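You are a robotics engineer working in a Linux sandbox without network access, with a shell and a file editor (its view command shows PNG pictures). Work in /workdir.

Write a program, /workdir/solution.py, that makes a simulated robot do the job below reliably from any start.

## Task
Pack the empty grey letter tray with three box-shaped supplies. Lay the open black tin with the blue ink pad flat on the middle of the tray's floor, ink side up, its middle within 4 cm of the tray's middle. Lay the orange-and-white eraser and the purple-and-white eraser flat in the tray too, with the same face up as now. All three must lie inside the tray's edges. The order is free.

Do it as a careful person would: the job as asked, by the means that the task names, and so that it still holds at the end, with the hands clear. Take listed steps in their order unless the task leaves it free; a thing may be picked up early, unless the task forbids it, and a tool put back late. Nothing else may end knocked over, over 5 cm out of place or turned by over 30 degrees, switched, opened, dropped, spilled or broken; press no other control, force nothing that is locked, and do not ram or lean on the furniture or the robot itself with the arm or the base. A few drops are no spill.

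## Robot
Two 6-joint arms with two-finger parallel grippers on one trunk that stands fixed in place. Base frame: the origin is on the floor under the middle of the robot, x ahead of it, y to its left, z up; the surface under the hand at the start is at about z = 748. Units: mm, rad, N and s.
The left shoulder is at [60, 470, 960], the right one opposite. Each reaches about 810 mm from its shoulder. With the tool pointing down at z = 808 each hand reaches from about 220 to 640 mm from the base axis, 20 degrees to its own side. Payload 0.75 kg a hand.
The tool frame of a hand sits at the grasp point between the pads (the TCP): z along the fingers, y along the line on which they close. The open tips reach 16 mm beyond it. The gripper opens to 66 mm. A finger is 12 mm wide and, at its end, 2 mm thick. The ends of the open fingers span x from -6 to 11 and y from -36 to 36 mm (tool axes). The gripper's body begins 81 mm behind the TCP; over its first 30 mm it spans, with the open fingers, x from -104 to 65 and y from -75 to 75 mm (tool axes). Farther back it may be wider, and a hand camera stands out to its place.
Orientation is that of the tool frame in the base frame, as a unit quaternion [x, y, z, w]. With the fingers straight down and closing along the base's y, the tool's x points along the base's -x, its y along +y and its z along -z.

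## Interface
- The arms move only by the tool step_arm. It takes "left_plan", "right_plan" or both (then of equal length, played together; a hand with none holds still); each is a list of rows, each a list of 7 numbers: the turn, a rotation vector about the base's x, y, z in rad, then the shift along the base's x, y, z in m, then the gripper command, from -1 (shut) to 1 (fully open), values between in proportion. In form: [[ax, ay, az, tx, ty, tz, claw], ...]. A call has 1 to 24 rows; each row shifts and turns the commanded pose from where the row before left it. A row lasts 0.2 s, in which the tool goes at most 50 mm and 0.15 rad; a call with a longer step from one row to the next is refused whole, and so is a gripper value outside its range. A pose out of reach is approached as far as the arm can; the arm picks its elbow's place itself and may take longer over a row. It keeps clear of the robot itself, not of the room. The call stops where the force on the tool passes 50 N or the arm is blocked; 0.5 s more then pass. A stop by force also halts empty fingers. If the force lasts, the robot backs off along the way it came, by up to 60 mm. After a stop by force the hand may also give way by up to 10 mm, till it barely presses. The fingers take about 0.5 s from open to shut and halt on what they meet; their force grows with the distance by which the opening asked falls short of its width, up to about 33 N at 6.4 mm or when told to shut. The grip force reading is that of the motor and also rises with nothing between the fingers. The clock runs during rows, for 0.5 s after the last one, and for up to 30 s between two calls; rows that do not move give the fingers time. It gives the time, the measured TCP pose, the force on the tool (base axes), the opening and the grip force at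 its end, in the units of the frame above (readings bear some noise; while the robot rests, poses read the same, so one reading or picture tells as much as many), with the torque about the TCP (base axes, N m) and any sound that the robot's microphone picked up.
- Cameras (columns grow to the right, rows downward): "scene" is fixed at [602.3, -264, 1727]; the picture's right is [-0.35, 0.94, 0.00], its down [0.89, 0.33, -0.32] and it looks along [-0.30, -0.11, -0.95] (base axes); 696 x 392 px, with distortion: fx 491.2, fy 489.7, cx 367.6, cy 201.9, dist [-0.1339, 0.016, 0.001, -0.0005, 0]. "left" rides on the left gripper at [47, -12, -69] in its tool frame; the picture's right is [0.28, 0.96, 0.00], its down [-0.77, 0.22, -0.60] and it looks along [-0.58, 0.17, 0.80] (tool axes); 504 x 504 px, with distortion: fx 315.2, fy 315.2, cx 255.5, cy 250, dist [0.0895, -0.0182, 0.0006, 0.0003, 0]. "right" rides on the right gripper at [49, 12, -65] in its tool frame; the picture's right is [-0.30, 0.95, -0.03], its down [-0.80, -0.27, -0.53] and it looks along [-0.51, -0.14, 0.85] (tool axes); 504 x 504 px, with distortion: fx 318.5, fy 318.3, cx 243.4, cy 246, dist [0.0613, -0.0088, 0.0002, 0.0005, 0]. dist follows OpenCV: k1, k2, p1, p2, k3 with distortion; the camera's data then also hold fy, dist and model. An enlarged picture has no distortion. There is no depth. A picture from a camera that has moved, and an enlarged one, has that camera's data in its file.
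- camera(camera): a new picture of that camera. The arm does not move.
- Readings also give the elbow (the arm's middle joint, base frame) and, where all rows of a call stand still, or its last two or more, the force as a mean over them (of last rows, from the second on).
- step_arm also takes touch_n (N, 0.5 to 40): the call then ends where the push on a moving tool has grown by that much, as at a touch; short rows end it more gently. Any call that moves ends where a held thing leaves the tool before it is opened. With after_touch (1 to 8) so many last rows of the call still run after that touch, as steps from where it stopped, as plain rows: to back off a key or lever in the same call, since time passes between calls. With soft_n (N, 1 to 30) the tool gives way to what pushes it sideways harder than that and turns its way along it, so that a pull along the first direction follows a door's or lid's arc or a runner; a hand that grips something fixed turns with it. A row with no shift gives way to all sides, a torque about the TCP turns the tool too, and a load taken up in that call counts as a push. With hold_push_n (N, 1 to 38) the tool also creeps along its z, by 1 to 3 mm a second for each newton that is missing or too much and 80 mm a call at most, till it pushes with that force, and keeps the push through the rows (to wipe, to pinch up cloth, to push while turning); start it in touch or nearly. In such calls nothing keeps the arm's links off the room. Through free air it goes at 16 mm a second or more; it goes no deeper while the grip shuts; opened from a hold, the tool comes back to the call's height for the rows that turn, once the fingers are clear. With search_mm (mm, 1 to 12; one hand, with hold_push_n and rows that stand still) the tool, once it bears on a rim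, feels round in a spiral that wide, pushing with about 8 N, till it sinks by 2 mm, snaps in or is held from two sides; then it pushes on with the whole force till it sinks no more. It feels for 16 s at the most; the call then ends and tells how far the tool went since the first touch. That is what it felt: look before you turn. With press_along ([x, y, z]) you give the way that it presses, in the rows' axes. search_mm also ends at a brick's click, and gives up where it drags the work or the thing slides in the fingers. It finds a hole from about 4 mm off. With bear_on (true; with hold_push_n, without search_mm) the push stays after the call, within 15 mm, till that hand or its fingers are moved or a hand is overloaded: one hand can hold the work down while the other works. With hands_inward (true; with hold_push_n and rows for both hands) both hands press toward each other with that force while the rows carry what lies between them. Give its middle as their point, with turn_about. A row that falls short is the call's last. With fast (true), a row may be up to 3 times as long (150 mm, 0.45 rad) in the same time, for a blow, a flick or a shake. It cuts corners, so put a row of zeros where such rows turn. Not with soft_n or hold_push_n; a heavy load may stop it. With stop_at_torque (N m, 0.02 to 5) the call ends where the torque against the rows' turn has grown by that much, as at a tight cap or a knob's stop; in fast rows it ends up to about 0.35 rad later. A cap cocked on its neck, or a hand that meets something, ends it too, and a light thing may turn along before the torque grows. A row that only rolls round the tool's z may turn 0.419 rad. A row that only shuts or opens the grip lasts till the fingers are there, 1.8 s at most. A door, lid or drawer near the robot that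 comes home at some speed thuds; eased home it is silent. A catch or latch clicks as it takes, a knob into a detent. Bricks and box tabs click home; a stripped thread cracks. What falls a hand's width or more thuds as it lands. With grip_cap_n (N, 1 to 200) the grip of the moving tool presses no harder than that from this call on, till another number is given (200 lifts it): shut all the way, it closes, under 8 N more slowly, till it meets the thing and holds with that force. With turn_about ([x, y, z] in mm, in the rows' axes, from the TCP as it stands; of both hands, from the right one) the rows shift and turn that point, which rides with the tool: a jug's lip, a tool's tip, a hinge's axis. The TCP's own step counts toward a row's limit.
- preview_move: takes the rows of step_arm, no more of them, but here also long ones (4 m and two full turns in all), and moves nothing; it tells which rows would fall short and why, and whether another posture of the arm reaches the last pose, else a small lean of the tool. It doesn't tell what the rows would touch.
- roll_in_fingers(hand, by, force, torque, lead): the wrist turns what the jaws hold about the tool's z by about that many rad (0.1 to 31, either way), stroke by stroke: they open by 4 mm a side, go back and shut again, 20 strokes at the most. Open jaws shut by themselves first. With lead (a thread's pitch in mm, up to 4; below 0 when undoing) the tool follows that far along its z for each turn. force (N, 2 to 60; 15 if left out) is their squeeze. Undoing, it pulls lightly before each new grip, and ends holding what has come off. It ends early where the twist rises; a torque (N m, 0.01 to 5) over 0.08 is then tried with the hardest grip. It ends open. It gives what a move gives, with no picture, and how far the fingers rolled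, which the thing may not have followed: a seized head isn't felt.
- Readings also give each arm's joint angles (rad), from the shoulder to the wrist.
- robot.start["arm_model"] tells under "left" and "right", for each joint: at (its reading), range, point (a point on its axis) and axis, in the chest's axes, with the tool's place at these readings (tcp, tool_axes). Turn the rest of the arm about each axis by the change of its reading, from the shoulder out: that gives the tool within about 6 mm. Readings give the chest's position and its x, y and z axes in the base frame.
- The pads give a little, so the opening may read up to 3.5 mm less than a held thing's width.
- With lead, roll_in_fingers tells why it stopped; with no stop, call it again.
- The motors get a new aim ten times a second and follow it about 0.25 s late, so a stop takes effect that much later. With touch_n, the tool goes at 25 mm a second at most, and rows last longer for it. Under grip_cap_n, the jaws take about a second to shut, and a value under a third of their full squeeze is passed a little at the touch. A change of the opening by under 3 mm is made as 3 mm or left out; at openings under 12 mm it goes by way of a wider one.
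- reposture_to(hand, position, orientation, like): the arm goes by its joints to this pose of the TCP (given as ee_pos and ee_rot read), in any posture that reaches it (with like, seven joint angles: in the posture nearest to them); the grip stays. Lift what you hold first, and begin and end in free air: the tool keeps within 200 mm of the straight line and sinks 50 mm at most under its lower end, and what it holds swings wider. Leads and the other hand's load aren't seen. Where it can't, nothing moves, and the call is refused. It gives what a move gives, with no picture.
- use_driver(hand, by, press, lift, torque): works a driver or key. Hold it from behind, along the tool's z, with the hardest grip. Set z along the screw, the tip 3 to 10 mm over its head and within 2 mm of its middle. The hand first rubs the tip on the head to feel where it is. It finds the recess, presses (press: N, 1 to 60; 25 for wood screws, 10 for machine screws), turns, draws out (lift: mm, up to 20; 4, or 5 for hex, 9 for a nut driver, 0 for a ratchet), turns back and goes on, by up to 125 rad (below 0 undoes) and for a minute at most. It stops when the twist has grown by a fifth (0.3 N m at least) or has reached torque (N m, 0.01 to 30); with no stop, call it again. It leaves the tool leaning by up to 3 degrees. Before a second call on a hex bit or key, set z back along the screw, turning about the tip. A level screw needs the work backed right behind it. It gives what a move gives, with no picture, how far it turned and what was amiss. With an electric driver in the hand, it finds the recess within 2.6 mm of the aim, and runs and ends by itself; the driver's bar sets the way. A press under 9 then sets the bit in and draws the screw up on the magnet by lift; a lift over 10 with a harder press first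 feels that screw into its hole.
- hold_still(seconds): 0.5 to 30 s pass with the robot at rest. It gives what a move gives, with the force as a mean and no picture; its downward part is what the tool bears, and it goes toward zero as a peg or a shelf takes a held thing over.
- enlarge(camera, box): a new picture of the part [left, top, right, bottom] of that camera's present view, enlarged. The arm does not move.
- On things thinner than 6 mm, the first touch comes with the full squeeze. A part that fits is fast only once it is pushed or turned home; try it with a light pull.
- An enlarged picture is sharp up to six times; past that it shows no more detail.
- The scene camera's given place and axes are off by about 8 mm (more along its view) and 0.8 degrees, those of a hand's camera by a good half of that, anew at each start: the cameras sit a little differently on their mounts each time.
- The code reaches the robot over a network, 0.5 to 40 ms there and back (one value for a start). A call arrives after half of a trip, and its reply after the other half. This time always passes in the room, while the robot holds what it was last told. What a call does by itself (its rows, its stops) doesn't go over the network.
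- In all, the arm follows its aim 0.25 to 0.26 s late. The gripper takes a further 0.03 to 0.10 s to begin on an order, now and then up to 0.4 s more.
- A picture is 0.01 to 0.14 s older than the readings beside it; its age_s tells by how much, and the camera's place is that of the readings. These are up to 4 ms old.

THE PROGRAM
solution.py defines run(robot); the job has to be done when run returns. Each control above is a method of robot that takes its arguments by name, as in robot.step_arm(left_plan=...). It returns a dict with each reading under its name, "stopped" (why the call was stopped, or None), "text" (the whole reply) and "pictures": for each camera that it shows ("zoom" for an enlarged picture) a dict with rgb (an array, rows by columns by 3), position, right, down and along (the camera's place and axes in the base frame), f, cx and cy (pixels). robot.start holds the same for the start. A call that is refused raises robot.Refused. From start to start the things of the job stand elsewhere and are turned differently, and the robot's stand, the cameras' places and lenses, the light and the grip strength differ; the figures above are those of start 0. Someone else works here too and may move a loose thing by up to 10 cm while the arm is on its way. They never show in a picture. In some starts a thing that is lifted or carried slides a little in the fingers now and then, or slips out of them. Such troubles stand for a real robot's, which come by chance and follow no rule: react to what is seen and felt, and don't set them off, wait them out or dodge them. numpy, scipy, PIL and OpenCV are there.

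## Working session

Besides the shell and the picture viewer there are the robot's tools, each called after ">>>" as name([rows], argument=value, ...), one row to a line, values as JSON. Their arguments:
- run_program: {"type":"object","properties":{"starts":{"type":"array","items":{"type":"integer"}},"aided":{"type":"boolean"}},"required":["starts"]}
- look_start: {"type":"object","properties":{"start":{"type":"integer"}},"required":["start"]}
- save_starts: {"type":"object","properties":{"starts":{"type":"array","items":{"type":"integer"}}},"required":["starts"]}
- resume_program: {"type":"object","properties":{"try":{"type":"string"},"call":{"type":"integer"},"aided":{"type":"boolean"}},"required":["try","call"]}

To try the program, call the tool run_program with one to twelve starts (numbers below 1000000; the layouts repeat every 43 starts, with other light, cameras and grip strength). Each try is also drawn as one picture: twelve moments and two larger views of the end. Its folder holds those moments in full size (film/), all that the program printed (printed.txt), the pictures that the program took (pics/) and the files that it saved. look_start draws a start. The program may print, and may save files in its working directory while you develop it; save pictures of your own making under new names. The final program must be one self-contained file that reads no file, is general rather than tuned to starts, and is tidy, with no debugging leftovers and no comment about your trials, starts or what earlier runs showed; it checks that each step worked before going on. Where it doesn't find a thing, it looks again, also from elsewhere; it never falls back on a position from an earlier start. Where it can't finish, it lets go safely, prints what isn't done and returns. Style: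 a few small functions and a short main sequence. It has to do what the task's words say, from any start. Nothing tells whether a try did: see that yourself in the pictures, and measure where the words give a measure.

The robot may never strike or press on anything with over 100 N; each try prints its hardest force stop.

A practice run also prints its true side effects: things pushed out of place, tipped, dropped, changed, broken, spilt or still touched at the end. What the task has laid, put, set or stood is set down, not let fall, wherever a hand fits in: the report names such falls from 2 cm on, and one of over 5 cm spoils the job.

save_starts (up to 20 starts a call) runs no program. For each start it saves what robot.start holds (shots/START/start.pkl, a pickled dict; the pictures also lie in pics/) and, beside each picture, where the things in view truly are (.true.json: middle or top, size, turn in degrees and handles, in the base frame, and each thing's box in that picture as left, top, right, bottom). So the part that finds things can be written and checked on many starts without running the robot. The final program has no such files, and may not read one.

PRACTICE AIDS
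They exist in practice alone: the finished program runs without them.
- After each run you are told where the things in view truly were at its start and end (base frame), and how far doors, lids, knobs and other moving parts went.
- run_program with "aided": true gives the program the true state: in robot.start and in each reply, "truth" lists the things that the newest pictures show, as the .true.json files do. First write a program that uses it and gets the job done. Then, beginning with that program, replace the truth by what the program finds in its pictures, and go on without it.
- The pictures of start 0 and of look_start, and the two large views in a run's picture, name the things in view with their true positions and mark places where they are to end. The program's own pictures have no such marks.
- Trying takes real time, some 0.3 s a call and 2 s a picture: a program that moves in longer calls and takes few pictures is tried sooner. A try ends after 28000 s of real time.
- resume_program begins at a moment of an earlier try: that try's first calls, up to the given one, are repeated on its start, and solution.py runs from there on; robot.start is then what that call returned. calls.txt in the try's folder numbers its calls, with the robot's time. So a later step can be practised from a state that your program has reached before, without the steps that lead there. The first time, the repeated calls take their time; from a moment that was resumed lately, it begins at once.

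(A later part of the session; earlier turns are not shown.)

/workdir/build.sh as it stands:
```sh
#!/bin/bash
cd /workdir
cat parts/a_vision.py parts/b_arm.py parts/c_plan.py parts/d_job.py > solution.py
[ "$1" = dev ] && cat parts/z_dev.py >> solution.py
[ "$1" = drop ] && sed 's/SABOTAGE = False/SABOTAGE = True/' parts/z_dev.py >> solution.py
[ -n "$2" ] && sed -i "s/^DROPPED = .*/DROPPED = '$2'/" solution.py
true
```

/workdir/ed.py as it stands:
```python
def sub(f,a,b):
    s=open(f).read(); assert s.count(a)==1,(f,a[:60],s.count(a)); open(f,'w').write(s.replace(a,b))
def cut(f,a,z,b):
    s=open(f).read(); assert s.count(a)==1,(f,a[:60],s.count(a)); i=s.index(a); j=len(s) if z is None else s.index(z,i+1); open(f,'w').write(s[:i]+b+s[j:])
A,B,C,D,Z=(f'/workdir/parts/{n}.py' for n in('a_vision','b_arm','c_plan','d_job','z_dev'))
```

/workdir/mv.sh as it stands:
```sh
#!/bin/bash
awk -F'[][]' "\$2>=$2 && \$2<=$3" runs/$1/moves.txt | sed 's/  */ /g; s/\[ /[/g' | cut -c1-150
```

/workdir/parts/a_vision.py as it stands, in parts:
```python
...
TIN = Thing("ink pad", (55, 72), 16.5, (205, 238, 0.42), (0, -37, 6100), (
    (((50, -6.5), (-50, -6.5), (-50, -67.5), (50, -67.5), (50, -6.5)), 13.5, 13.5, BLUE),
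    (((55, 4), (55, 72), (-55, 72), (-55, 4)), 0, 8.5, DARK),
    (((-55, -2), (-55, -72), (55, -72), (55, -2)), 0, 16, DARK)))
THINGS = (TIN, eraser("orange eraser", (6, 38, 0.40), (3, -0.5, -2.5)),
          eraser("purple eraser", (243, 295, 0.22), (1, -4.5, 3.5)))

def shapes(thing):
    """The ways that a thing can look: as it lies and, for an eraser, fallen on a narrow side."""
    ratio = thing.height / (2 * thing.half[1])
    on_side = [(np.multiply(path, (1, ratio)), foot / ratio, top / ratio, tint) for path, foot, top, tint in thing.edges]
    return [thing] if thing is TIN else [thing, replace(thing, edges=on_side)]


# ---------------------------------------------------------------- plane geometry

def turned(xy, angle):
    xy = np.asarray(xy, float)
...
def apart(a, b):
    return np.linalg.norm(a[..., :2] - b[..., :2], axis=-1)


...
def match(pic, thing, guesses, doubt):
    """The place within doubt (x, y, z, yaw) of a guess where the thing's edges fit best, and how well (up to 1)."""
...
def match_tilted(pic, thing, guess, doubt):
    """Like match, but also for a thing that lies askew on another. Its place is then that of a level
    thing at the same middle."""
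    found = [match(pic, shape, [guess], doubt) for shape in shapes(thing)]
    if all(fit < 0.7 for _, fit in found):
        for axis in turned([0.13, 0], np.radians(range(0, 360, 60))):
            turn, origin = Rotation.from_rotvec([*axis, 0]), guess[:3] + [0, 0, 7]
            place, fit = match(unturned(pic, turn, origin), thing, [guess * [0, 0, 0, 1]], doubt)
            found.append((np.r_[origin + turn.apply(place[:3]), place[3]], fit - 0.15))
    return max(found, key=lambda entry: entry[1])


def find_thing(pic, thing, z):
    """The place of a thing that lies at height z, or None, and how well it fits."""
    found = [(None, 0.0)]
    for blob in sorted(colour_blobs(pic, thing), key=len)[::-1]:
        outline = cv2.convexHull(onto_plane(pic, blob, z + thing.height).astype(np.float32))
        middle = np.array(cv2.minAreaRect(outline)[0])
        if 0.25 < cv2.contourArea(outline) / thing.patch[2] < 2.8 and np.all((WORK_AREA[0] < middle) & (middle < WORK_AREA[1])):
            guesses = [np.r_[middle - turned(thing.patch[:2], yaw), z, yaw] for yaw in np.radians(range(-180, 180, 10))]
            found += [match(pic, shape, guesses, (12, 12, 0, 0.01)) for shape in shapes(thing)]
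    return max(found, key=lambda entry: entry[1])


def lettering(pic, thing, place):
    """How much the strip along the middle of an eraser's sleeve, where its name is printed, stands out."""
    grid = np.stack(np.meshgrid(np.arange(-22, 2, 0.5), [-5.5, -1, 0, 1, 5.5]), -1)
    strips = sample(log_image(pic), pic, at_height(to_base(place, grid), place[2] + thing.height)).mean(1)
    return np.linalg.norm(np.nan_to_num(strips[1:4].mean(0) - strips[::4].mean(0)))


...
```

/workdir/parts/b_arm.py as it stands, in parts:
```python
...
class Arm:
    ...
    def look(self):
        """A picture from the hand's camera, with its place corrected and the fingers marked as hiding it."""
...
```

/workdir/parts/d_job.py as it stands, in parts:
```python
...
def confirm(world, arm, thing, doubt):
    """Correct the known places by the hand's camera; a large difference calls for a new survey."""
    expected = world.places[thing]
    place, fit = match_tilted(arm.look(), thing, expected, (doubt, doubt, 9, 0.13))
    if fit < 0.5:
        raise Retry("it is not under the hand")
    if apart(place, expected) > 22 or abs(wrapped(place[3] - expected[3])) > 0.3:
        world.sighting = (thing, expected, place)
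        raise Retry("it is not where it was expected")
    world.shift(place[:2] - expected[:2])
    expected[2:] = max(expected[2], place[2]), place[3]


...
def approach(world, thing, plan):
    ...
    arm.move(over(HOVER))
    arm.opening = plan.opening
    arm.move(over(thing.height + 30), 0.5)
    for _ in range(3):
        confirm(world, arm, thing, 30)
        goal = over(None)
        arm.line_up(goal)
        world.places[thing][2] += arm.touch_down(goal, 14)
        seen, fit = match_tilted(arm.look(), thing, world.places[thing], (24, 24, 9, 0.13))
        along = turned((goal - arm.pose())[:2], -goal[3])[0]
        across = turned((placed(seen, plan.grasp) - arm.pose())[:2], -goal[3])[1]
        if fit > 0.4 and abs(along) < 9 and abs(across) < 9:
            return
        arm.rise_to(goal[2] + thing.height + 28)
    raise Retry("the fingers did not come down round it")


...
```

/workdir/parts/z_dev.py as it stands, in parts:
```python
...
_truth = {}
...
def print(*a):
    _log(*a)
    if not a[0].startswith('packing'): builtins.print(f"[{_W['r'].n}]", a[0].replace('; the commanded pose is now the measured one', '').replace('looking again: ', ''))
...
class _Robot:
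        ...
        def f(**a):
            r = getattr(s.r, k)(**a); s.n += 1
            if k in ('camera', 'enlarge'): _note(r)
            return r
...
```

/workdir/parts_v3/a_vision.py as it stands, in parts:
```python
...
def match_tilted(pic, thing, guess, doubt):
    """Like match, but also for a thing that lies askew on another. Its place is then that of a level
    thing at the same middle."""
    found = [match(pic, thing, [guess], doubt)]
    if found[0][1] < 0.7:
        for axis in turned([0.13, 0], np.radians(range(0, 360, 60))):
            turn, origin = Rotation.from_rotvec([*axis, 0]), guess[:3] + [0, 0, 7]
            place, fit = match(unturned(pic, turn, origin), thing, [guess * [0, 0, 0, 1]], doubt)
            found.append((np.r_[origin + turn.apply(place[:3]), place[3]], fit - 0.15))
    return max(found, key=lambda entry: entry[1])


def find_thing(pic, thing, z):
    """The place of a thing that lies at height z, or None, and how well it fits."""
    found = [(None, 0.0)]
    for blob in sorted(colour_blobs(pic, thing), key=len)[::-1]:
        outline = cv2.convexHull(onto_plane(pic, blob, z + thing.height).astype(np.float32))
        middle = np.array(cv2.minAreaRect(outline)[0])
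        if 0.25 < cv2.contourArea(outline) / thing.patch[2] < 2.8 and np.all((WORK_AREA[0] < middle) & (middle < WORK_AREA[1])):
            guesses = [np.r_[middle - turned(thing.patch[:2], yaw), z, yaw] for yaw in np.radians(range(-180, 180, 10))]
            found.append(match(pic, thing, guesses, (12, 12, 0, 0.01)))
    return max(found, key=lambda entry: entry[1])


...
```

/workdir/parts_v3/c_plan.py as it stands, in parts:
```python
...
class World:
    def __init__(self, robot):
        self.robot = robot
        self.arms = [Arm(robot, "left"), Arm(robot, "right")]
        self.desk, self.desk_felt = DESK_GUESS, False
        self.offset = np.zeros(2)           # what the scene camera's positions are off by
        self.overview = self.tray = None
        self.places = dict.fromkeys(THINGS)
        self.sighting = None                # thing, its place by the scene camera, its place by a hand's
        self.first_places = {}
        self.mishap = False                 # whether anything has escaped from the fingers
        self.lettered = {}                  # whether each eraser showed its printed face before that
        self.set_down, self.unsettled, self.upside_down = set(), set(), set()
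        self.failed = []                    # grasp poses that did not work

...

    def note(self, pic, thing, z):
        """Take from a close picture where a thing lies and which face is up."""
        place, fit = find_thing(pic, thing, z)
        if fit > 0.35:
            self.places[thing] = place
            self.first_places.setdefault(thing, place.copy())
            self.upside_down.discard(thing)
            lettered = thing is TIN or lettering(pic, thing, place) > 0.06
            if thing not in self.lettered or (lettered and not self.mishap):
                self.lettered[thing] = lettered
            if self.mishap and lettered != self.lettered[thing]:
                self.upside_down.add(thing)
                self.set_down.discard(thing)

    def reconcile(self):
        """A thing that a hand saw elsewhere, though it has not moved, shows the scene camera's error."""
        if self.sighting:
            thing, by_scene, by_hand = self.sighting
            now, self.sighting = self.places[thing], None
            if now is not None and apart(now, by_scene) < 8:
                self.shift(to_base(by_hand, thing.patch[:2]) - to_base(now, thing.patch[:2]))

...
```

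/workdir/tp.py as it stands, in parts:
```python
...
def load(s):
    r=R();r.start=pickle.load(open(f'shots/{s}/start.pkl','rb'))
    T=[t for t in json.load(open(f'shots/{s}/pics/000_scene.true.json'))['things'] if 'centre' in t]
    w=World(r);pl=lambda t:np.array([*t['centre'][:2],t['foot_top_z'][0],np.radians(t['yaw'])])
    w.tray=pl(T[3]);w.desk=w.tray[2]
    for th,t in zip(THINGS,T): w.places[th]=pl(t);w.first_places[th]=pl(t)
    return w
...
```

```bash
cd /workdir && cat tt.py; cat > t4.py <<'E'
import tt
from tt import *
from multiprocessing import Pool
def one(f):
    d=pickle.load(open(f,'rb'));th=[x for x in THINGS if x.name==d['name']][0];t=d['truth'];c=np.array(t['centre'])
    if th is TIN: return
    o=[match(d['pic'],s,[d['guess']],d['doubt']) for s in shapes(th)]
    if o[1][1]>o[0][1]-.03 and o[1][1]>.35: return f[7:-4].replace('_start','/').replace('look_','')+f" {th.name[0]} {d['doubt'][0]} t{t['tilt']} moved {apart(d['guess'],c):.0f} "+' | '.join(f'{a:.2f} e{apart(q,c):.0f} dz{q[2]-t["foot_top_z"][0]:.0f}' for q,a in o)
fs=[f for f in sorted(glob.glob('runs/01[56]*/look*')+glob.glob('runs/020*/look*'))]
print(len(fs),*filter(None,Pool(4).map(one,fs)),sep='\n')
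E
python3 t4.py
```

```text
import pickle,sys,glob,json,time
from PIL import Image
exec(''.join(open(f'parts/{n}.py').read() for n in('a_vision','b_arm')))
np.set_printoptions(suppress=True,precision=1,linewidth=200)
def loadpic(f):
    j=json.load(open(f[:-4]+'.json'));p={k:(np.array(v) if isinstance(v,list) else v) for k,v in j.items()};p['rgb']=np.array(Image.open(f).convert('RGB'));return p
if __name__=='__main__':
  ims=[]
  for f in sys.argv[1:]:
    pic=loadpic(f);t0=time.time();p,sc=find_tray(pic,750);print(f,p,sc,time.time()-t0)
    c=project(pic,p[:3]);K=3
    im=cv2.resize((255*(pic['rgb']/255)**.7).astype(np.uint8),None,fx=K,fy=K,interpolation=cv2.INTER_CUBIC)
    for half,h,col in((TRAY_HALF,65,(255,0,0)),(FLOOR_HALF,4,(0,255,0))):
        C=to_base(p,corners(half));E=np.vstack([np.linspace(C[k],C[(k+1)%4],12) for k in range(4)])
        for q in (project(pic,at_height(E,750+h))*K+1).astype(int): cv2.circle(im,tuple(map(int,q)),2,col,-1)
    ims.append(cv2.getRectSubPix(im,(800,700),tuple(map(float,c*K))))
  cv2.imwrite('/tmp/b.png',np.hstack(ims)[...,::-1])
549
5/3/258 p 66 t0 moved 6 0.62 e5 dz0 | 0.62 e5 dz1
5/4/103 o 24 t0 moved 76 0.00 e108 dz0 | 0.62 e93 dz1
0/45/316 o 66 t90 moved 25 0.00 e90 dz1 | 0.48 e24 dz1
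0/45/350 o 66 t90 moved 24 0.48 e24 dz3 | 0.72 e23 dz6
0/45/367 o 66 t90 moved 25 0.77 e26 dz-0 | 0.86 e23 dz-1
0/45/384 o 66 t90 moved 24 0.75 e27 dz-0 | 0.88 e23 dz2
0/49/143 o 24 t0 moved 54 0.11 e91 dz9 | 0.73 e85 dz5
0/49/269 o 24 t180 moved 6 0.98 e2 dz-5 | 0.96 e8 dz14
0/49/423 p 24 t0 moved 1 0.00 e41 dz37 | 0.37 e27 dz35
0/49/424 p 30 t0 moved 1 0.00 e46 dz37 | 0.42 e30 dz37
0/52/495 o 66 t90 moved 55 0.00 e133 dz-4 | 0.45 e109 dz-4
0/52/644 p 66 t180 moved 2 0.98 e5 dz0 | 0.99 e11 dz0
0/52/659 p 24 t180 moved 5 0.70 e17 dz-6 | 0.86 e35 dz3
0/56/224 p 66 t90 moved 2 0.53 e9 dz0 | 0.93 e3 dz-3
0/56/227 p 30 t90 moved 9 0.66 e4 dz5 | 0.97 e2 dz1
0/56/238 p 24 t90 moved 3 0.70 e13 dz3 | 0.76 e0 dz0
0/56/241 p 30 t90 moved 4 0.53 e10 dz2 | 0.93 e5 dz-3
0/56/252 p 24 t90 moved 10 0.78 e4 dz7 | 0.91 e1 dz1
0/56/255 p 30 t90 moved 12 0.62 e4 dz5 | 0.95 e3 dz-3
0/56/268 p 24 t90 moved 3 0.70 e16 dz1 | 0.76 e0 dz1
0/56/283 p 66 t90 moved 2 0.54 e3 dz3 | 0.97 e2 dz0
0/56/286 p 30 t90 moved 3 0.66 e5 dz8 | 0.97 e1 dz1
0/56/299 p 24 t90 moved 4 0.75 e8 dz5 | 0.91 e5 dz-5
0/56/302 p 30 t90 moved 4 0.61 e7 dz4 | 0.97 e4 dz-3
0/56/314 p 24 t90 moved 7 0.82 e3 dz6 | 0.94 e2 dz-1
0/60/166 o 66 t90 moved 2 0.49 e9 dz1 | 0.96 e12 dz-1
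0/60/176 o 66 t90 moved 2 0.49 e7 dz0 | 0.95 e11 dz-2
0/60/186 o 66 t90 moved 2 0.48 e13 dz6 | 0.90 e8 dz5
0/60/196 o 66 t90 moved 2 0.49 e9 dz2 | 0.96 e9 dz2
0/60/206 o 66 t90 moved 1 0.49 e9 dz-1 | 0.96 e12 dz-1
0/60/216 o 66 t90 moved 2 0.50 e9 dz1 | 0.96 e11 dz2
0/60/226 o 66 t90 moved 1 0.49 e9 dz0 | 0.96 e11 dz-2
0/60/236 o 66 t90 moved 2 0.49 e13 dz4 | 0.91 e9 dz3
0/60/246 o 66 t90 moved 2 0.48 e7 dz1 | 0.95 e11 dz-1
0/60/292 p 66 t90 moved 8 0.53 e9 dz0 | 0.97 e5 dz-2
0/60/303 p 66 t90 moved 7 0.63 e100 dz11 | 0.95 e6 dz-4
0/60/313 p 66 t90 moved 8 0.54 e3 dz2 | 0.98 e3 dz-1
0/60/316 p 30 t90 moved 3 0.74 e2 dz2 | 0.97 e1 dz-3
0/60/328 p 24 t90 moved 2 0.75 e9 dz2 | 0.85 e3 dz-2
0/60/331 p 30 t90 moved 5 0.65 e5 dz4 | 0.96 e1 dz-5
0/60/346 p 24 t90 moved 4 0.80 e7 dz4 | 0.86 e3 dz-7
0/60/349 p 30 t90 moved 9 0.70 e2 dz1 | 0.97 e1 dz-4
0/60/362 p 24 t90 moved 2 0.74 e8 dz3 | 0.90 e5 dz-8
0/60/376 p 66 t90 moved 7 0.51 e10 dz2 | 0.96 e6 dz-1
0/60/379 p 30 t90 moved 10 0.61 e3 dz3 | 0.96 e4 dz-3
0/60/391 p 24 t90 moved 3 0.73 e8 dz8 | 0.91 e5 dz-5
```

>>> resume_program(try="020_start46", call=371, aided=true)

```text
start 46: the program crashed; ended at 368 s after 1 calls; force stops 0; side effects: eraser tipped; picture: runs/021_start46/film.png
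truly, at the start (base frame, mm): ink pad middle [342.0, -355.0, 766.0], turned 74.0 degrees; out tray top [526.0, -56.0, 762.0], turned 91.0 degrees; eraser middle [366.0, 160.0, 764.0], turned 24.0 degrees; eraser middle [661.0, -286.0, 764.0], turned 96.0 degrees; out tray middle [526.0, -56.0, 791.0], turned 91.0 degrees
truly, at the end (base frame, mm): ink pad middle [513.0, -60.0, 770.0], turned -176.0 degrees; out tray top [526.0, -56.0, 762.0], turned 91.0 degrees; eraser middle [401.0, -10.0, 768.0], turned 74.0 degrees; eraser middle [472.0, -309.0, 764.0], turned -37.0 degrees; computer mouse middle [445.0, -980.0, 777.0], turned -91.0 degrees
truly, parts that move: window monitor minus button slides from 0 (shut) to 2 (open) mm: -0 at the start, -0 to -0 on the way, -0 at the end; window monitor plus button slides from 0 (shut) to 2 (open) mm: -0 at the start, -0 to -0 on the way, -0 at the end; window monitor input button slides from 0 (shut) to 2 (open) mm: -0 at the start, -0 to -0 on the way, -0 at the end; window monitor power button slides from 0 (shut) to 2 (open) mm: -0 at the start, -0 to -0 on the way, -0 at the end; window monitor screen turns from 0 (shut) to 15 (open) degrees: 9 at the start, 9 to 9 on the way, 9 at the end
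Traceback (most recent call last):
  File "solution.py", line 1059, in run
    _W['r'] = _Robot(robot); _run(_W['r'])
                             ~~~~^^^^^^^^^
  File "solution.py", line 934, in run
    world, tries = World(robot), dict.fromkeys(THINGS, 0)
                   ~~~~~^^^^^^^
  File "solution.py", line 1018, in _wi2
    r.camera(camera='scene'); w.desk, w.desk_felt = _truth['out tray']['foot_top_z'][0] + 1, True
                                                    ~~~~~~^^^^^^^^^^^^
KeyError: 'out tray'
```

```bash
cd /workdir && python3 - <<'E'
from ed import *
sub(A,'''    found = [match(pic, shape, [guess], doubt) for shape in shapes(thing)]
    if all(fit < 0.7 for _, fit in found):''','''    found = [match(pic, thing, [guess], doubt)]
    if found[0][1] < 0.7:''')
sub(A,"            found += [match(pic, shape, guesses, (12, 12, 0, 0.01)) for shape in shapes(thing)]","            found.append(match(pic, thing, guesses, (12, 12, 0, 0.01)))")
E
cat > t5.py <<'E'
import tt
from tt import *
from multiprocessing import Pool
def one(f):
    d=pickle.load(open(f,'rb'));th=[x for x in THINGS if x.name==d['name']][0];t=d['truth'].get(th.name)
    if th is TIN or not t: return
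    c=np.array(t['centre'])
    o=[find_thing(d['pic'],s,d['z']) for s in shapes(th)]
    if o[0][0] is None: return
    if o[1][1]>o[0][1]-.15 or 30<t['tilt']<150: return f[7:-4].replace('_start','/').replace('zoom_','')+f" {th.name[0]} t{t['tilt']} "+' | '.join(f'{a:.2f} e{apart(q,c):.0f}' for q,a in o)
fs=[f for f in sorted(glob.glob('runs/01[56]*/zoom*')+glob.glob('runs/020*/zoom*'))]
print(len(fs),*filter(None,Pool(4).map(one,fs)),sep='; ')
E
python3 t5.py
```

```text
504; 6/12/009 p t0 0.83 e16 | 0.82 e12; 6/12/037 p t0 0.84 e8 | 0.81 e9; 6/12/087 p t0 0.84 e6 | 0.81 e7; 6/12/139 p t0 0.83 e10 | 0.81 e9; 0/46/452 p t90 0.93 e71 | 0.56 e71; 0/46/530 p t91 0.93 e67 | 0.56 e68; 0/56/221 p t90 0.75 e2 | 0.94 e3; 0/56/280 p t90 0.75 e2 | 0.94 e0; 0/60/162 o t90 0.46 e2 | 0.84 e6; 0/60/172 o t90 0.45 e2 | 0.84 e6; 0/60/182 o t90 0.45 e2 | 0.83 e6; 0/60/192 o t90 0.45 e2 | 0.83 e6; 0/60/202 o t90 0.45 e1 | 0.84 e6; 0/60/212 o t90 0.45 e2 | 0.84 e6; 0/60/222 o t90 0.46 e1 | 0.84 e6; 0/60/232 o t90 0.45 e2 | 0.84 e6; 0/60/242 o t90 0.45 e2 | 0.84 e6; 0/60/252 o t90 0.45 e2 | 0.84 e6; 0/60/286 o t90 0.46 e16 | 0.84 e9; 0/60/287 p t90 0.53 e8 | 0.95 e5; 0/60/299 o t90 0.46 e16 | 0.84 e9; 0/60/300 p t90 0.52 e7 | 0.95 e5; 0/60/309 o t90 0.45 e16 | 0.84 e9; 0/60/310 p t90 0.53 e8 | 0.95 e5; 0/60/371 o t90 0.45 e6 | 0.84 e6; 0/60/372 p t90 0.52 e7 | 0.95 e10; 0/60/426 o t90 0.46 e12 | 0.84 e7; 0/60/480 o t90 0.45 e14 | 0.84 e9
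```

```bash
cd /workdir && python3 - <<'E'
from ed import *
cut(A,"def shapes(thing):","\n\n# ------",'''def on_side(thing):
    """An eraser as it looks when it has fallen on a narrow side."""
    ratio = thing.height / (2 * thing.half[1])
    return replace(thing, edges=[(np.multiply(path, (1, ratio)), foot / ratio, top / ratio, tint)
                                 for path, foot, top, tint in thing.edges])
''')
cut(C,"    def note(self, pic, thing, z):","    def reconcile",'''    def note(self, pic, thing, z):
        """Take from a close picture where a thing lies and which face is up."""
        surely_flat = thing is TIN or (thing in self.set_down and not self.mishap)
        found = [(*find_thing(pic, shape, z), shape) for shape in ([thing] if surely_flat else [thing, on_side(thing)])]
        place, fit, shape = max(found, key=lambda entry: entry[1] + 0.1 * (entry[2] is thing))
        if fit < 0.35:
            return
        self.places[thing], self.shapes[thing] = place, shape
        self.first_places.setdefault(thing, place.copy())
        self.upside_down.discard(thing)
        if shape is not thing:
            self.set_down.discard(thing)
        elif thing is not TIN:
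            lettered = lettering(pic, thing, place) > 0.06
            if thing not in self.lettered or (lettered and not self.mishap):
                self.lettered[thing] = lettered
            if self.mishap and lettered != self.lettered[thing]:
                self.upside_down.add(thing)
                self.set_down.discard(thing)

''')
sub(C,'''        self.places = dict.fromkeys(THINGS)
''','''        self.places = dict.fromkeys(THINGS)
        self.shapes = {}                    # each thing as it looks now: itself, or on its side
''')
sub(D,"match_tilted(arm.look(), thing, expected,","match_tilted(arm.look(), world.shapes[thing], expected,")
sub(D,"match_tilted(arm.look(), thing, world.places[thing],","match_tilted(arm.look(), world.shapes[thing], world.places[thing],")
sub(Z,"w.desk, w.desk_felt = _truth['out tray']['foot_top_z'][0] + 1, True","w.desk, w.desk_felt = (_truth['out tray']['foot_top_z'][0] + 1 if 'out tray' in _truth else _truth['ink pad']['foot_top_z'][0] - 3), True; _truth.setdefault('out tray', dict(centre=[0,0,0], yaw=0, tilt=0, foot_top_z=[w.desk, 0]))")
E
./build.sh dev p && python3 smoke.py 3 0 | tail -3; python3 - <<'E'
import pickle
d=pickle.load(open('/workdir/runs/020_start46/zoom_452.pkl','rb'));print(d['truth'])
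E
ls runs/020_start46/pics | tail -5
```

```text
3/0: 1 [149] all three lie in the tray
[149] all three lie in the tray
{'ink pad': {'name': 'ink pad', 'centre': [513.0, -60.0, 770.0], 'size': [110.0, 144.0, 16.0], 'yaw': -176.0, 'tilt': 0, 'foot_top_z': [762.0, 778.0]}, 'out tray': {'name': 'out tray', 'centre': [526.0, -56.0, 791.0], 'size': [255.0, 345.0, 65.0], 'yaw': 91.0, 'tilt': 0, 'foot_top_z': [758.0, 823.0]}, 'orange eraser': {'name': 'eraser', 'centre': [401.0, -10.0, 768.0], 'size': [62.0, 22.0, 12.0], 'yaw': 74.0, 'tilt': 0, 'foot_top_z': [762.0, 774.0]}, 'purple eraser': {'name': 'eraser', 'centre': [535.0, -345.0, 898.0], 'size': [62.0, 22.0, 12.0], 'yaw': 6.0, 'tilt': 90, 'foot_top_z': [867.0, 930.0]}}
693_zoom.png
694_zoom.json
694_zoom.png
695_scene.json
695_scene.png
```

>>> resume_program(try="020_start46", call=371, aided=true)

```text
start 46: the program ran to its end; ended at 519 s after 141 calls; force stops 0; side effects: none; picture: runs/022_start46/film.png
truly, at the start (base frame, mm): ink pad middle [342.0, -355.0, 766.0], turned 74.0 degrees; out tray top [526.0, -56.0, 762.0], turned 91.0 degrees; eraser middle [366.0, 160.0, 764.0], turned 24.0 degrees; eraser middle [661.0, -286.0, 764.0], turned 96.0 degrees; out tray middle [526.0, -56.0, 791.0], turned 91.0 degrees
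truly, at the end (base frame, mm): ink pad middle [515.0, -58.0, 770.0], turned -176.0 degrees; out tray top [528.0, -54.0, 762.0], turned 91.0 degrees; eraser middle [403.0, -8.0, 768.0], turned 74.0 degrees; eraser middle [418.0, -119.0, 768.0], turned 95.0 degrees; computer mouse middle [445.0, -980.0, 777.0], turned -91.0 degrees
[14] it is not where it was expected
[45] end_over_end
  -> purple tilt 0 gap -129 h 0
[140] all three lie in the tray
END off 11 [(43, 0, 4), (23, 0, 4), (27, 0, 4)] (wall gap, tilt, height)
```

```bash
cd /workdir && ./mv.sh 022_start46 56 92 | cut -c1-130; ./build.sh dev flip
```

```text
[56] t431.5 r n1 d[0. 0. 0.] -> [427.5 -259.6 817.8] [140. 68.1 0.8] F[-21.2 -4.5 11.9] w21.7/0 g10.0 
[57] t433.0 r n5 d[21.5 -19.6 -0.9] -> [446.3 -279.2 805.6] [140.4 59.3 1.4] F[-13.1 -1.5 2.5] w21.6/0 g9.1 
[58] t433.7 r n1 d[4.2 -1.2 -3. ] -> [452.6 -281.6 806.6] [140.3 58.2 1. ] F[-22.4 -2.2 5.1] w21.6/0 g8.3 
[59] t434.4 r n1 d[0. 0. 0.] -> [452.7 -281.6 806.5] [140.3 58.2 1. ] F[-22.9 -2.6 5.4] w21.6/0 g7.3 
[60] t435.1 r n1 d[-0.9 0.5 -2.5] -> [452.6 -281.7 805.9] [140.2 58.2 1.1] F[-21.2 -3.7 7.9] w21.6/0 g7.6 
[61] t435.9 r n1 d[0. 0. -2.5] -> [452.9 -282. 805.7] [140.1 58.4 1. ] F[-19.7 -2.2 10.8] w21.6/0 g8.3 
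[62] t436.6 r n1 d[0. 0. 0.] -> [452.9 -282. 805.7] [140.1 58.4 1. ] F[-19.4 -2.7 9.3] w21.6/0 g7.5 
[63] t438.7 r n8 d[4.6 -4.3 -0.4] -> [458.2 -289.8 786.6] [139.8 42.8 1.9] F[22.2 3. -5.6] w21.6/0 g8.3 
[64] t439.4 r n1 d[2.3 1. -3. ] -> [458.3 -289.8 786.5] [139.6 42.8 2. ] F[-6.6 -2.5 -0.5] w21.6/0 g8.2 
[65] t440.1 r n1 d[0. 0. 0.] -> [458.3 -289.8 786.5] [139.6 42.8 2. ] F[-6.6 -2.8 -0.4] w21.6/0 g7.7 
[66] t440.8 r n1 d[0.9 0.4 -2.5] -> [460.5 -289.2 787.1] [139.6 42.5 1.8] F[-13.5 -4. 1.3] w21.6/0 g7.9 
[67] t441.5 r n1 d[0. 0. -2.5] -> [461.7 -289.3 786.9] [139.6 42.2 1.6] F[-15.5 -4.9 2.8] w21.6/0 g7.9 
[68] t442.3 r n1 d[0. 0. 0.] -> [461.7 -289.3 786.9] [139.6 42.2 1.6] F[-16.9 -3.5 2.3] w21.6/0 g8.1 
[69] t444.6 r n9 d[-0.7 -0. -1.5] -> [465.2 -291.1 774.6] [139.5 22.7 2.1] F[19.9 5.5 -4.4] w21.6/0 g8.2 
[70] t445.3 r n1 d[0. -1.7 -3. ] -> [465. -291.9 773.2] [139.5 22.4 2.2] F[19.3 5.2 -3.2] w21.6/0 g7.7 
[71] t446.0 r n1 d[0. 0. 0.] -> [464.9 -291.9 773.1] [139.5 22.4 2.2] F[19. 5.5 -3.4] w21.4/0 g8.3 
[72] t446.7 r n1 d[0.2 -0.4 -2.5] -> [465.2 -291.9 773. ] [139.6 22.3 2. ] F[14.1 4.8 -1.8] w21.4/0 g7.5 
[73] t447.4 r n1 d[0. 0. -2.5] -> [466. -291.9 772.9] [139.7 22.2 1.8] F[11.5 4.3 -0.6] w21.4/0 g8.2 
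[74] t448.1 r n1 d[0. 0. 3.] -> [466.1 -291.9 772.9] [139.7 22.2 1.8] F[15. 5.5 -3.7] w21.4/0 g7.8 
[75] t448.9 r n1 d[0. 0. 3.] -> [465.6 -292.4 772.6] [139.8 22.2 1.9] F[15. 5.9 -6.6] w21.4/0 g8.0 
[76] t449.6 r n1 d[0. 0. 3.] -> [464.5 -292.9 773.2] [139.9 22.5 2.1] F[15.2 4.3 -8.9] w21.4/0 g8.2 
[77] t450.3 r n1 d[0. 0. 3.] -> [463.8 -293. 774.8] [139.8 22.5 2.3] F[13.2 4.5 -9. ] w21.4/0 g7.6 
[78] t451.2 r n1 d[0. 0. 0.] -> [464.2 -293. 775.8] [139.7 22.4 2.1] F[17.5 4.4 -7.3] w38.4/38.0 g0.2 
[79] t452.7 r n5 d[0. 0. 91.2] -> [463.9 -293.2 863.7] [139.8 23. 2.8] F[-3.4 0. -9.5] w38.4/38.0 g0.1 
[80] t454.6 r n7 d[-156.3 -102.1 78.5] -> [321. -395.9 958.2] [139.4 2. 0.9] F[13.3 1.9 1.7] w65.9/66.0 g0.1 
[82] t462.1 r n32 d[-30.6 -230.7 0. ] -> [283.2 -623.2 959.2] [-34.3 0. 0. ] F[9.1 -5.8 1.1] w65.9/66.0 g0.0 
[89] t472.2 r n34 d[15.3 270.4 0. ] -> [304. -359. 959.7] [147.9 2. 0.8] F[2.6 0.1 -1.6] w65.9/66.0 g0.1 
[90] t474.0 r n6 d[145.6 67.6 -82. ] -> [445.5 -292.5 878. ] [148.2 2.2 1.1] F[-14.9 -7.2 -0.8] w65.9/66.0 g0.0 
[92] t474.9 r n1 d[-0.8 7.5 -10. ] -> [448.5 -285.2 871.5] [145.8 1.7 0.4] F[-2.9 -3. 3.7] w65.9/66.0 g0.0 
```

>>> run_program(starts=[45,47,51,54], aided=true)

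```text
start 45: the program ran to its end; ended at 513 s after 526 calls; force stops 0; side effects: eraser tipped; eraser tipped; picture: runs/023_start45/film.png
truly, at the start (base frame, mm): ink pad middle [324.0, -343.0, 765.0], turned -180.0 degrees; out tray top [451.0, -17.0, 761.0], turned -102.0 degrees; eraser middle [394.0, -210.0, 763.0], turned -143.0 degrees; eraser middle [383.0, 264.0, 763.0], turned -152.0 degrees; out tray middle [451.0, -17.0, 789.0], turned -102.0 degrees
truly, at the end (base frame, mm): ink pad middle [436.0, -27.0, 769.0], turned 170.0 degrees; out tray top [451.0, -17.0, 761.0], turned -102.0 degrees; eraser middle [328.0, -61.0, 767.0], turned 78.0 degrees; eraser middle [349.0, 40.0, 767.0], turned 76.0 degrees; computer mouse middle [490.0, -938.0, 776.0], turned -84.0 degrees
[17] it is not under the hand
[258] stopped in row 6 (right hand): the held thing left the tool
[287] end_over_end
  -> orange tilt 92 gap -210 h 99
[422] end_over_end
  -> purple tilt 180 gap -154 h 0
[525] all three lie in the tray
END off 18 [(33, 0, 4), (20, 180, 4), (41, 180, 4)] (wall gap, tilt, height)

start 47: the program ran to its end; ended at 411 s after 399 calls; force stops 9, the hardest at 70 N; side effects: eraser tipped; picture: runs/023_start47/film.png
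truly, at the start (base frame, mm): ink pad middle [414.0, -150.0, 758.0], turned 21.0 degrees; out tray top [445.0, 141.0, 754.0], turned -84.0 degrees; eraser middle [394.0, 314.0, 755.0], turned 173.0 degrees; eraser middle [531.0, -47.0, 755.0], turned -116.0 degrees; out tray middle [445.0, 141.0, 782.0], turned -84.0 degrees
truly, at the end (base frame, mm): ink pad middle [440.0, 150.0, 762.0], turned -174.0 degrees; out tray top [447.0, 141.0, 754.0], turned -83.0 degrees; eraser middle [399.0, 364.0, 755.0], turned -179.0 degrees; eraser middle [340.0, 99.0, 759.0], turned -87.0 degrees; computer mouse middle [616.0, -783.0, 769.0], turned -79.0 degrees; report page middle [636.0, 767.0, 750.0], its own corners [[482.0, 863.0, 750.0], [494.0, 654.0, 751.0], [791.0, 671.0, 750.0], [779.0, 881.0, 751.0]], 100% lying open; report page middle [638.0, 771.0, 750.0], its own corners [[483.0, 866.0, 750.0], [496.0, 657.0, 750.0], [792.0, 675.0, 750.0], [779.0, 885.0, 751.0]], 100% lying open; report page middle [640.0, 769.0, 751.0], its own corners [[487.0, 868.0, 751.0], [495.0, 659.0, 751.0], [792.0, 670.0, 750.0], [784.0, 879.0, 751.0]], 100% lying open; report page middle [643.0, 766.0, 751.0], its own corners [[490.0, 865.0, 751.0], [499.0, 655.0, 751.0], [796.0, 668.0, 751.0], [787.0, 877.0, 751.0]], 100% lying open
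[17] it is not where it was expected
[192] stopped in row 6 (left hand): the force on the tool passed its limit at 70 N (the readings are from after the stop)
[201] stopped in row 6 (left hand): the force on the tool passed its limit at 67 N (the readings are from after the stop)
[210] stopped in row 6 (left hand): the force on the tool passed its limit at 64 N (the readings are from after the stop)
[219] stopped in row 6 (left hand): the force on the tool passed its limit at 65 N (the readings are from after the stop)
[228] stopped in row 6 (left hand): the force on the tool passed its limit at 57 N (the readings are from after the stop)
[237] stopped in row 6 (left hand): the force on the tool passed its limit at 65 N (the readings are from after the stop)
[246] stopped in row 6 (left hand): the force on the tool passed its limit at 61 N (the readings are from after the stop)
[255] stopped in row 6 (left hand): the force on the tool passed its limit at 55 N (the readings are from after the stop)
[264] stopped in row 6 (left hand): the force on the tool passed its limit at 60 N (the readings are from after the stop)
[291] end_over_end
  -> purple tilt 180 gap -189 h 0
[398] not done: orange eraser
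END off 10 [(39, 0, 4), (-120, 0, 0), (44, 180, 4)] (wall gap, tilt, height)

start 51: the program ran to its end; ended at 688 s after 610 calls; force stops 0; side effects: eraser tipped; eraser tipped; picture: runs/023_start51/film.png
truly, at the start (base frame, mm): ink pad middle [256.0, -263.0, 749.0], turned 105.0 degrees; out tray top [420.0, 65.0, 745.0], turned -94.0 degrees; eraser middle [523.0, -102.0, 747.0], turned -11.0 degrees; eraser middle [262.0, 320.0, 747.0], turned -123.0 degrees; out tray middle [420.0, 65.0, 774.0], turned -94.0 degrees
truly, at the end (base frame, mm): ink pad middle [409.0, 55.0, 753.0], turned -6.0 degrees; out tray top [420.0, 65.0, 745.0], turned -94.0 degrees; eraser middle [309.0, 36.0, 776.0], turned 35.0 degrees; eraser middle [313.0, 142.0, 751.0], turned 87.0 degrees; computer mouse middle [497.0, -874.0, 760.0], turned -85.0 degrees; report page middle [634.0, 738.0, 742.0], its own corners [[491.0, 850.0, 742.0], [481.0, 640.0, 742.0], [777.0, 626.0, 742.0], [788.0, 835.0, 743.0]], 100% lying open; report page middle [636.0, 741.0, 742.0], its own corners [[492.0, 853.0, 742.0], [483.0, 643.0, 742.0], [779.0, 630.0, 742.0], [789.0, 840.0, 742.0]], 100% lying open; report page middle [638.0, 739.0, 742.0], its own corners [[497.0, 855.0, 742.0], [482.0, 645.0, 743.0], [778.0, 624.0, 742.0], [793.0, 834.0, 743.0]], 100% lying open; report page middle [641.0, 736.0, 743.0], its own corners [[499.0, 851.0, 743.0], [486.0, 641.0, 743.0], [782.0, 622.0, 742.0], [796.0, 831.0, 743.0]], 100% lying open
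truly, parts that move: window monitor minus button slides from 0 (shut) to 2 (open) mm: -0 at the start, -0 to -0 on the way, -0 at the end
[40] stopped in row 4 (right hand): the held thing left the tool
[76] stopped in row 5 (right hand): the held thing left the tool
[162] it is not in the fingers
[241] end_over_end
[300] nothing was felt under the hand
  -> orange tilt 90 gap -138 h 0
[318] it is not under the hand
[335] it is not under the hand
[352] it is not under the hand
[369] it is not under the hand
[388] it is not under the hand
[474] it is not under the hand
[484] it is not where it was expected
[514] end_over_end
  -> purple tilt 180 gap -189 h 0
[609] not done: orange eraser
END off 15 [(35, 0, 4), (25, 90, 4), (19, 180, 4)] (wall gap, tilt, height)

start 54: the program ran to its end; ended at 324 s after 321 calls; force stops 0; side effects: eraser tipped; eraser tipped; picture: runs/023_start54/film.png
truly, at the start (base frame, mm): ink pad middle [485.0, -451.0, 757.0], turned 99.0 degrees; out tray top [429.0, -70.0, 753.0], turned -77.0 degrees; eraser middle [698.0, -229.0, 755.0], turned 41.0 degrees; eraser middle [225.0, 164.0, 755.0], turned -122.0 degrees; out tray middle [429.0, -70.0, 781.0], turned -77.0 degrees
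truly, at the end (base frame, mm): ink pad middle [431.0, -71.0, 761.0], turned 129.0 degrees; out tray top [429.0, -70.0, 753.0], turned -77.0 degrees; eraser middle [334.0, -159.0, 759.0], turned -82.0 degrees; eraser middle [308.0, -26.0, 759.0], turned 11.0 degrees; report page middle [653.0, 654.0, 749.0], its own corners [[505.0, 760.0, 750.0], [504.0, 550.0, 750.0], [801.0, 548.0, 749.0], [802.0, 758.0, 750.0]], 100% lying open; report page middle [657.0, 655.0, 750.0], its own corners [[511.0, 764.0, 750.0], [505.0, 555.0, 750.0], [802.0, 546.0, 750.0], [808.0, 756.0, 750.0]], 100% lying open; report page middle [660.0, 652.0, 750.0], its own corners [[514.0, 761.0, 750.0], [509.0, 551.0, 751.0], [806.0, 544.0, 750.0], [811.0, 754.0, 751.0]], 100% lying open
truly, parts that move: window monitor screen turns from 0 (shut) to 15 (open) degrees: 9 at the start, 9 to 9 on the way, 9 at the end
[79] end_over_end
  -> orange tilt 180 gap -188 h 0
[202] end_over_end
  -> purple tilt 87 gap -216 h 95
[320] all three lie in the tray
END off 2 [(38, 0, 4), (23, 180, 4), (26, 180, 4)] (wall gap, tilt, height)
```

```bash
cd /workdir && ./mv.sh 023_start47 176 203; grep "^\[1[0-9][0-9]\|^\[20" runs/023_start47/log.txt | cut -c1-150 | grep -v "tray\|scene ink\|scene purple"; ls runs/023_start47/film
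```

```text
[176] t181.3 l n1 d[0. 0. 3.] -> [414.4 360.1 751.4] [-0. 8.7 -0.6] F[-4.3 2.4 5. ] w20.8/0 g32.8 
[177] t182.1 l n1 d[0. 0. 3.] -> [413.2 360.8 751.8] [0.1 8.3 -0.5] F[-1.8 1.9 1.6] w20.8/0 g33.3 
[178] t182.8 l n1 d[0. 0. 3.] -> [411.6 361. 751.9] [0.1 7.9 -0.4] F[-0.9 1.6 -2. ] w20.8/0 g32.9 
[179] t183.5 l n1 d[0. 0. 3.] -> [410. 361.8 752.1] [0.1 7.5 -0.2] F[1.5 0.6 -4.5] w20.8/0 g33.0 
[180] t184.2 l n1 d[0. 0. 3.] -> [407.8 362.1 752.2] [0.1 6.9 -0. ] F[2.6 -0.5 -7.7] w20.8/0 g32.9 
[181] t184.9 l n1 d[0. 0. 3.] -> [406.6 362.5 753.5] [0. 6.7 0.1] F[4.7 -2. -11.4] w20.8/0 g33.0 
[182] t185.8 l n1 d[0. 0. 0.] -> [406.2 362.8 753.7] [0. 6.5 0.3] F[1.5 0.5 -9.6] w37.9/38.0 g0.0 
[183] t187.6 l n6 d[0. 0. 106.7] -> [408.5 362.7 857.9] [0.1 6.3 0.6] F[-1.8 0.9 -11. ] w37.9/38.0 g0.1 
[184] t189.1 l n5 d[-97. 23.6 89.5] -> [318.8 382.8 957.8] [0.2 -0.2 0.1] F[13.4 -4.5 0.7] w65.8/66.0 g0.1 
[185] t191.4 l n9 d[-33.4 242. 0. ] -> [283.3 622.3 957.7] [34.2 -0.5 -0.4] F[12.5 8.2 3.3] w65.8/66.0 g0.1 
[191] t195.6 l n8 d[42.2 -209.3 0. ] -> [323.5 415.4 958. ] [4.2 -0.6 -0.1] F[11.4 -2.9 0.7] w65.8/66.0 g0.0 
[192] t197.5 l n6 d[104. -50.1 -92.7] -> [402.4 365.1 894.2] [8.4 -28.8 1.8] F[5.1 -3.2 8.6] w65.8/66.0 g0.0 ['stopped in row 6 (left hand): the force
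[193] t199.2 l n6 d[-85.6 47.6 68.7] -> [327.1 414.7 956. ] [6.5 -0.2 0. ] F[13.8 -2.8 3.7] w65.8/66.0 g0.0 
[194] t201.3 l n8 d[-41.8 210.7 0. ] -> [285.4 623.5 957.4] [32.6 0.3 -0.3] F[9.6 4.8 0.7] w65.8/66.0 g0.0 
[200] t205.5 l n8 d[42.2 -209.2 0. ] -> [327.5 418.3 957.3] [3.2 0.2 -0. ] F[10.2 -2.2 1.5] w65.8/66.0 g0.0 
[201] t207.3 l n6 d[104. -50.1 -92.7] -> [404.9 372.1 889.2] [4.9 -26.3 0.3] F[-8.4 2. -2.7] w65.8/66.0 g0.1 ['stopped in row 6 (left hand): the force
[202] t208.8 l n5 d[-87.2 42.9 73.2] -> [327.4 414.3 959.7] [4.5 -0.9 0.3] F[14. -2.3 2.5] w65.8/66.0 g0.1 
[203] t210.9 l n8 d[-42.3 209. 0. ] -> [285.7 620.7 958.5] [34.3 -0.6 -0.2] F[9.9 5.1 -1.2] w65.8/66.0 g0.1 
[101] held? w 2.1 g 32.6 tip [402.5 111.7 758.4]
[103] held? w 2.1 g 32.7 tip [396.7 117.7 854.6]
[104] held? w 2.1 g 33.3 tip [391.  109.1 847.9]
[106] TARGET [393.3 105.  759.4] [-83.5   0.    0. ]
[117] touch -1.0 at [393.7 104.3 758.5] off [ 0.5 -0.7] lag 9.0 F [ 6.4 -5.4 14.1]
[117] held? w 2.1 g 33.2 tip [393.7 104.3 758.5]
[135] scene orange eraser [395.8 310.7 752.4   3.1] fit 0.87 err [ 1.8 -3.3] 3deg dz 2 tilt 0
[135] scene orange eraser [397.8 306.8 752.4  -3. ] fit 0.70 err [ 3.8 -7.2] 14deg dz 2 tilt 0
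[136] packing the orange eraser
[136] NO PLAN
[136] PLAN orange eraser as_it_lay left at [-4.   0.   2.8] ypr [180.    8.   -6.3] open 38.0 (0.1s)
[139] hand orange eraser [397.3 310.7 749.1   3. ] fit 0.95 err [ 3.3 -3.3] -2deg dz -1 tilt 0
[142] hand orange eraser [396.6 312.9 746.9   3. ] fit 0.92 err [ 2.6 -1.1] -0deg dz -3 tilt 0
[154] touch -1.7 at [401.  312.4 753.5] off [0.4 0. ] lag 9.3 F [ 0.1  0.5 15.8]
[155] hand orange eraser [395.8 312.9 747.4   3. ] fit 0.89 err [ 1.8 -1.1] -0deg dz -3 tilt 0
[157] held? w 21.1 g 32.7 tip [401.9 317.3 752.8]
[159] held? w 21.0 g 33.5 tip [393.4 316.  854.8]
[160] held? w 21.0 g 32.6 tip [409.9 359.  855. ]
[162] TARGET [414.4 360.  753.9] [0. 8. 0.]
[174] touch -2.4 at [414.5 360.2 751.5] off [0.1 0.2] lag 10.1 F [-8.2  4.1 18.6]
[174] held? w 20.8 g 33.3 tip [414.5 360.2 751.5]
[189] scene orange eraser [400.9 363.  752.4  -3.1] fit 0.96 err [ 1.9 -1. ] 3deg dz 2 tilt 0
[189] scene orange eraser [402.1 360.9 752.4  -3.1] fit 0.82 err [ 3.1 -3.1] -1deg dz 2 tilt 0
[190] packing the orange eraser
[190] PLAN orange eraser end_over_end left at [-20.    0.    2.5] ypr [180. -30.   0.] open 44.0 (0.1s)
[192] looking again: stopped in row 6 (left hand): the force on the tool passed its limit at 70 N (the readings are from after the stop); the commande
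[198] scene orange eraser [400.9 363.  752.4  -3.1] fit 0.96 err [ 1.9 -1. ] 3deg dz 2 tilt 0
[198] scene orange eraser [402.1 360.9 752.4  -3.1] fit 0.81 err [ 3.1 -3.1] -1deg dz 2 tilt 0
[199] packing the orange eraser
[199] PLAN orange eraser end_over_end left at [-20.    0.    2.5] ypr [180. -30.   0.] open 44.0 (0.1s)
[201] looking again: stopped in row 6 (left hand): the force on the tool passed its limit at 67 N (the readings are from after the stop); the commande
[207] scene orange eraser [400.6 363.3 752.4   3.2] fit 0.97 err [ 1.6 -0.7] 3deg dz 2 tilt 0
[207] scene orange eraser [402.1 360.6 752.4  -3.1] fit 0.81 err [ 3.1 -3.4] -1deg dz 2 tilt 0
[208] packing the orange eraser
[208] PLAN orange eraser end_over_end left at [-20.    0.    2.5] ypr [180. -30.   0.] open 44.0 (0.1s)
00_0s.png
01_32s.png
02_54s.png
03_87s.png
04_110s.png
05_147s.png
06_178s.png
07_230s.png
08_269s.png
09_351s.png
10_404s.png
11_411s.png
```

View /workdir/runs/023_start47/film.png

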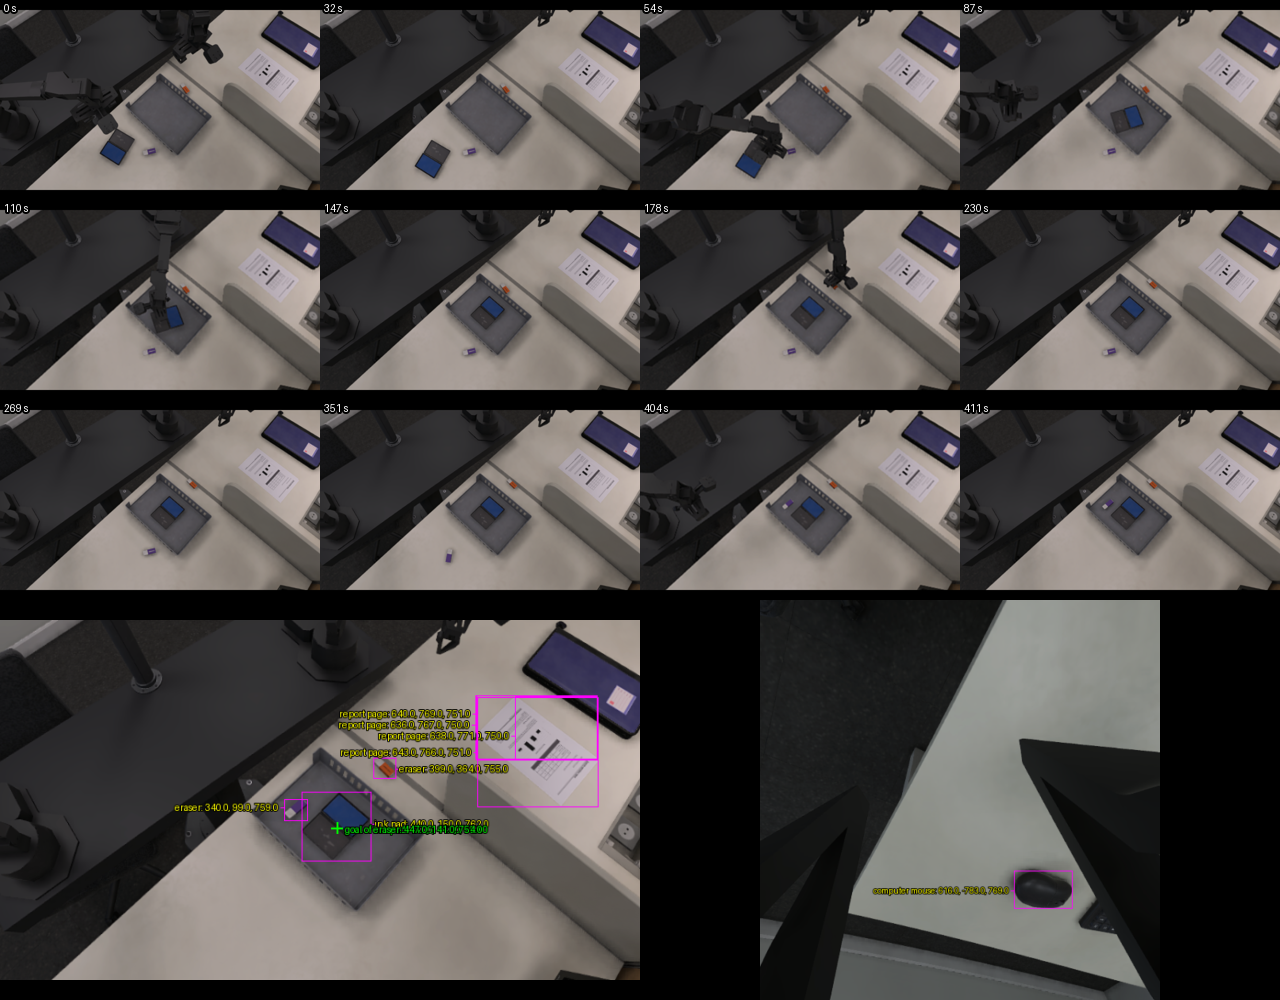

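```bash
cd /workdir && python3 - <<'E'
import cv2,numpy as np
ims=[]
for s in range(20):
    im=cv2.imread(f'shots/{s}/pics/000_scene.png');im=(255*(im/255)**.75).astype(np.uint8)
    im=cv2.resize(im,(464,261),interpolation=cv2.INTER_AREA);cv2.putText(im,str(s),(5,22),0,.8,(0,255,255),2);ims.append(im)
cv2.imwrite('/tmp/b.png',np.vstack([np.hstack(ims[i:i+4]) for i in range(0,20,4)]))
E
```

```text
(no output)
```

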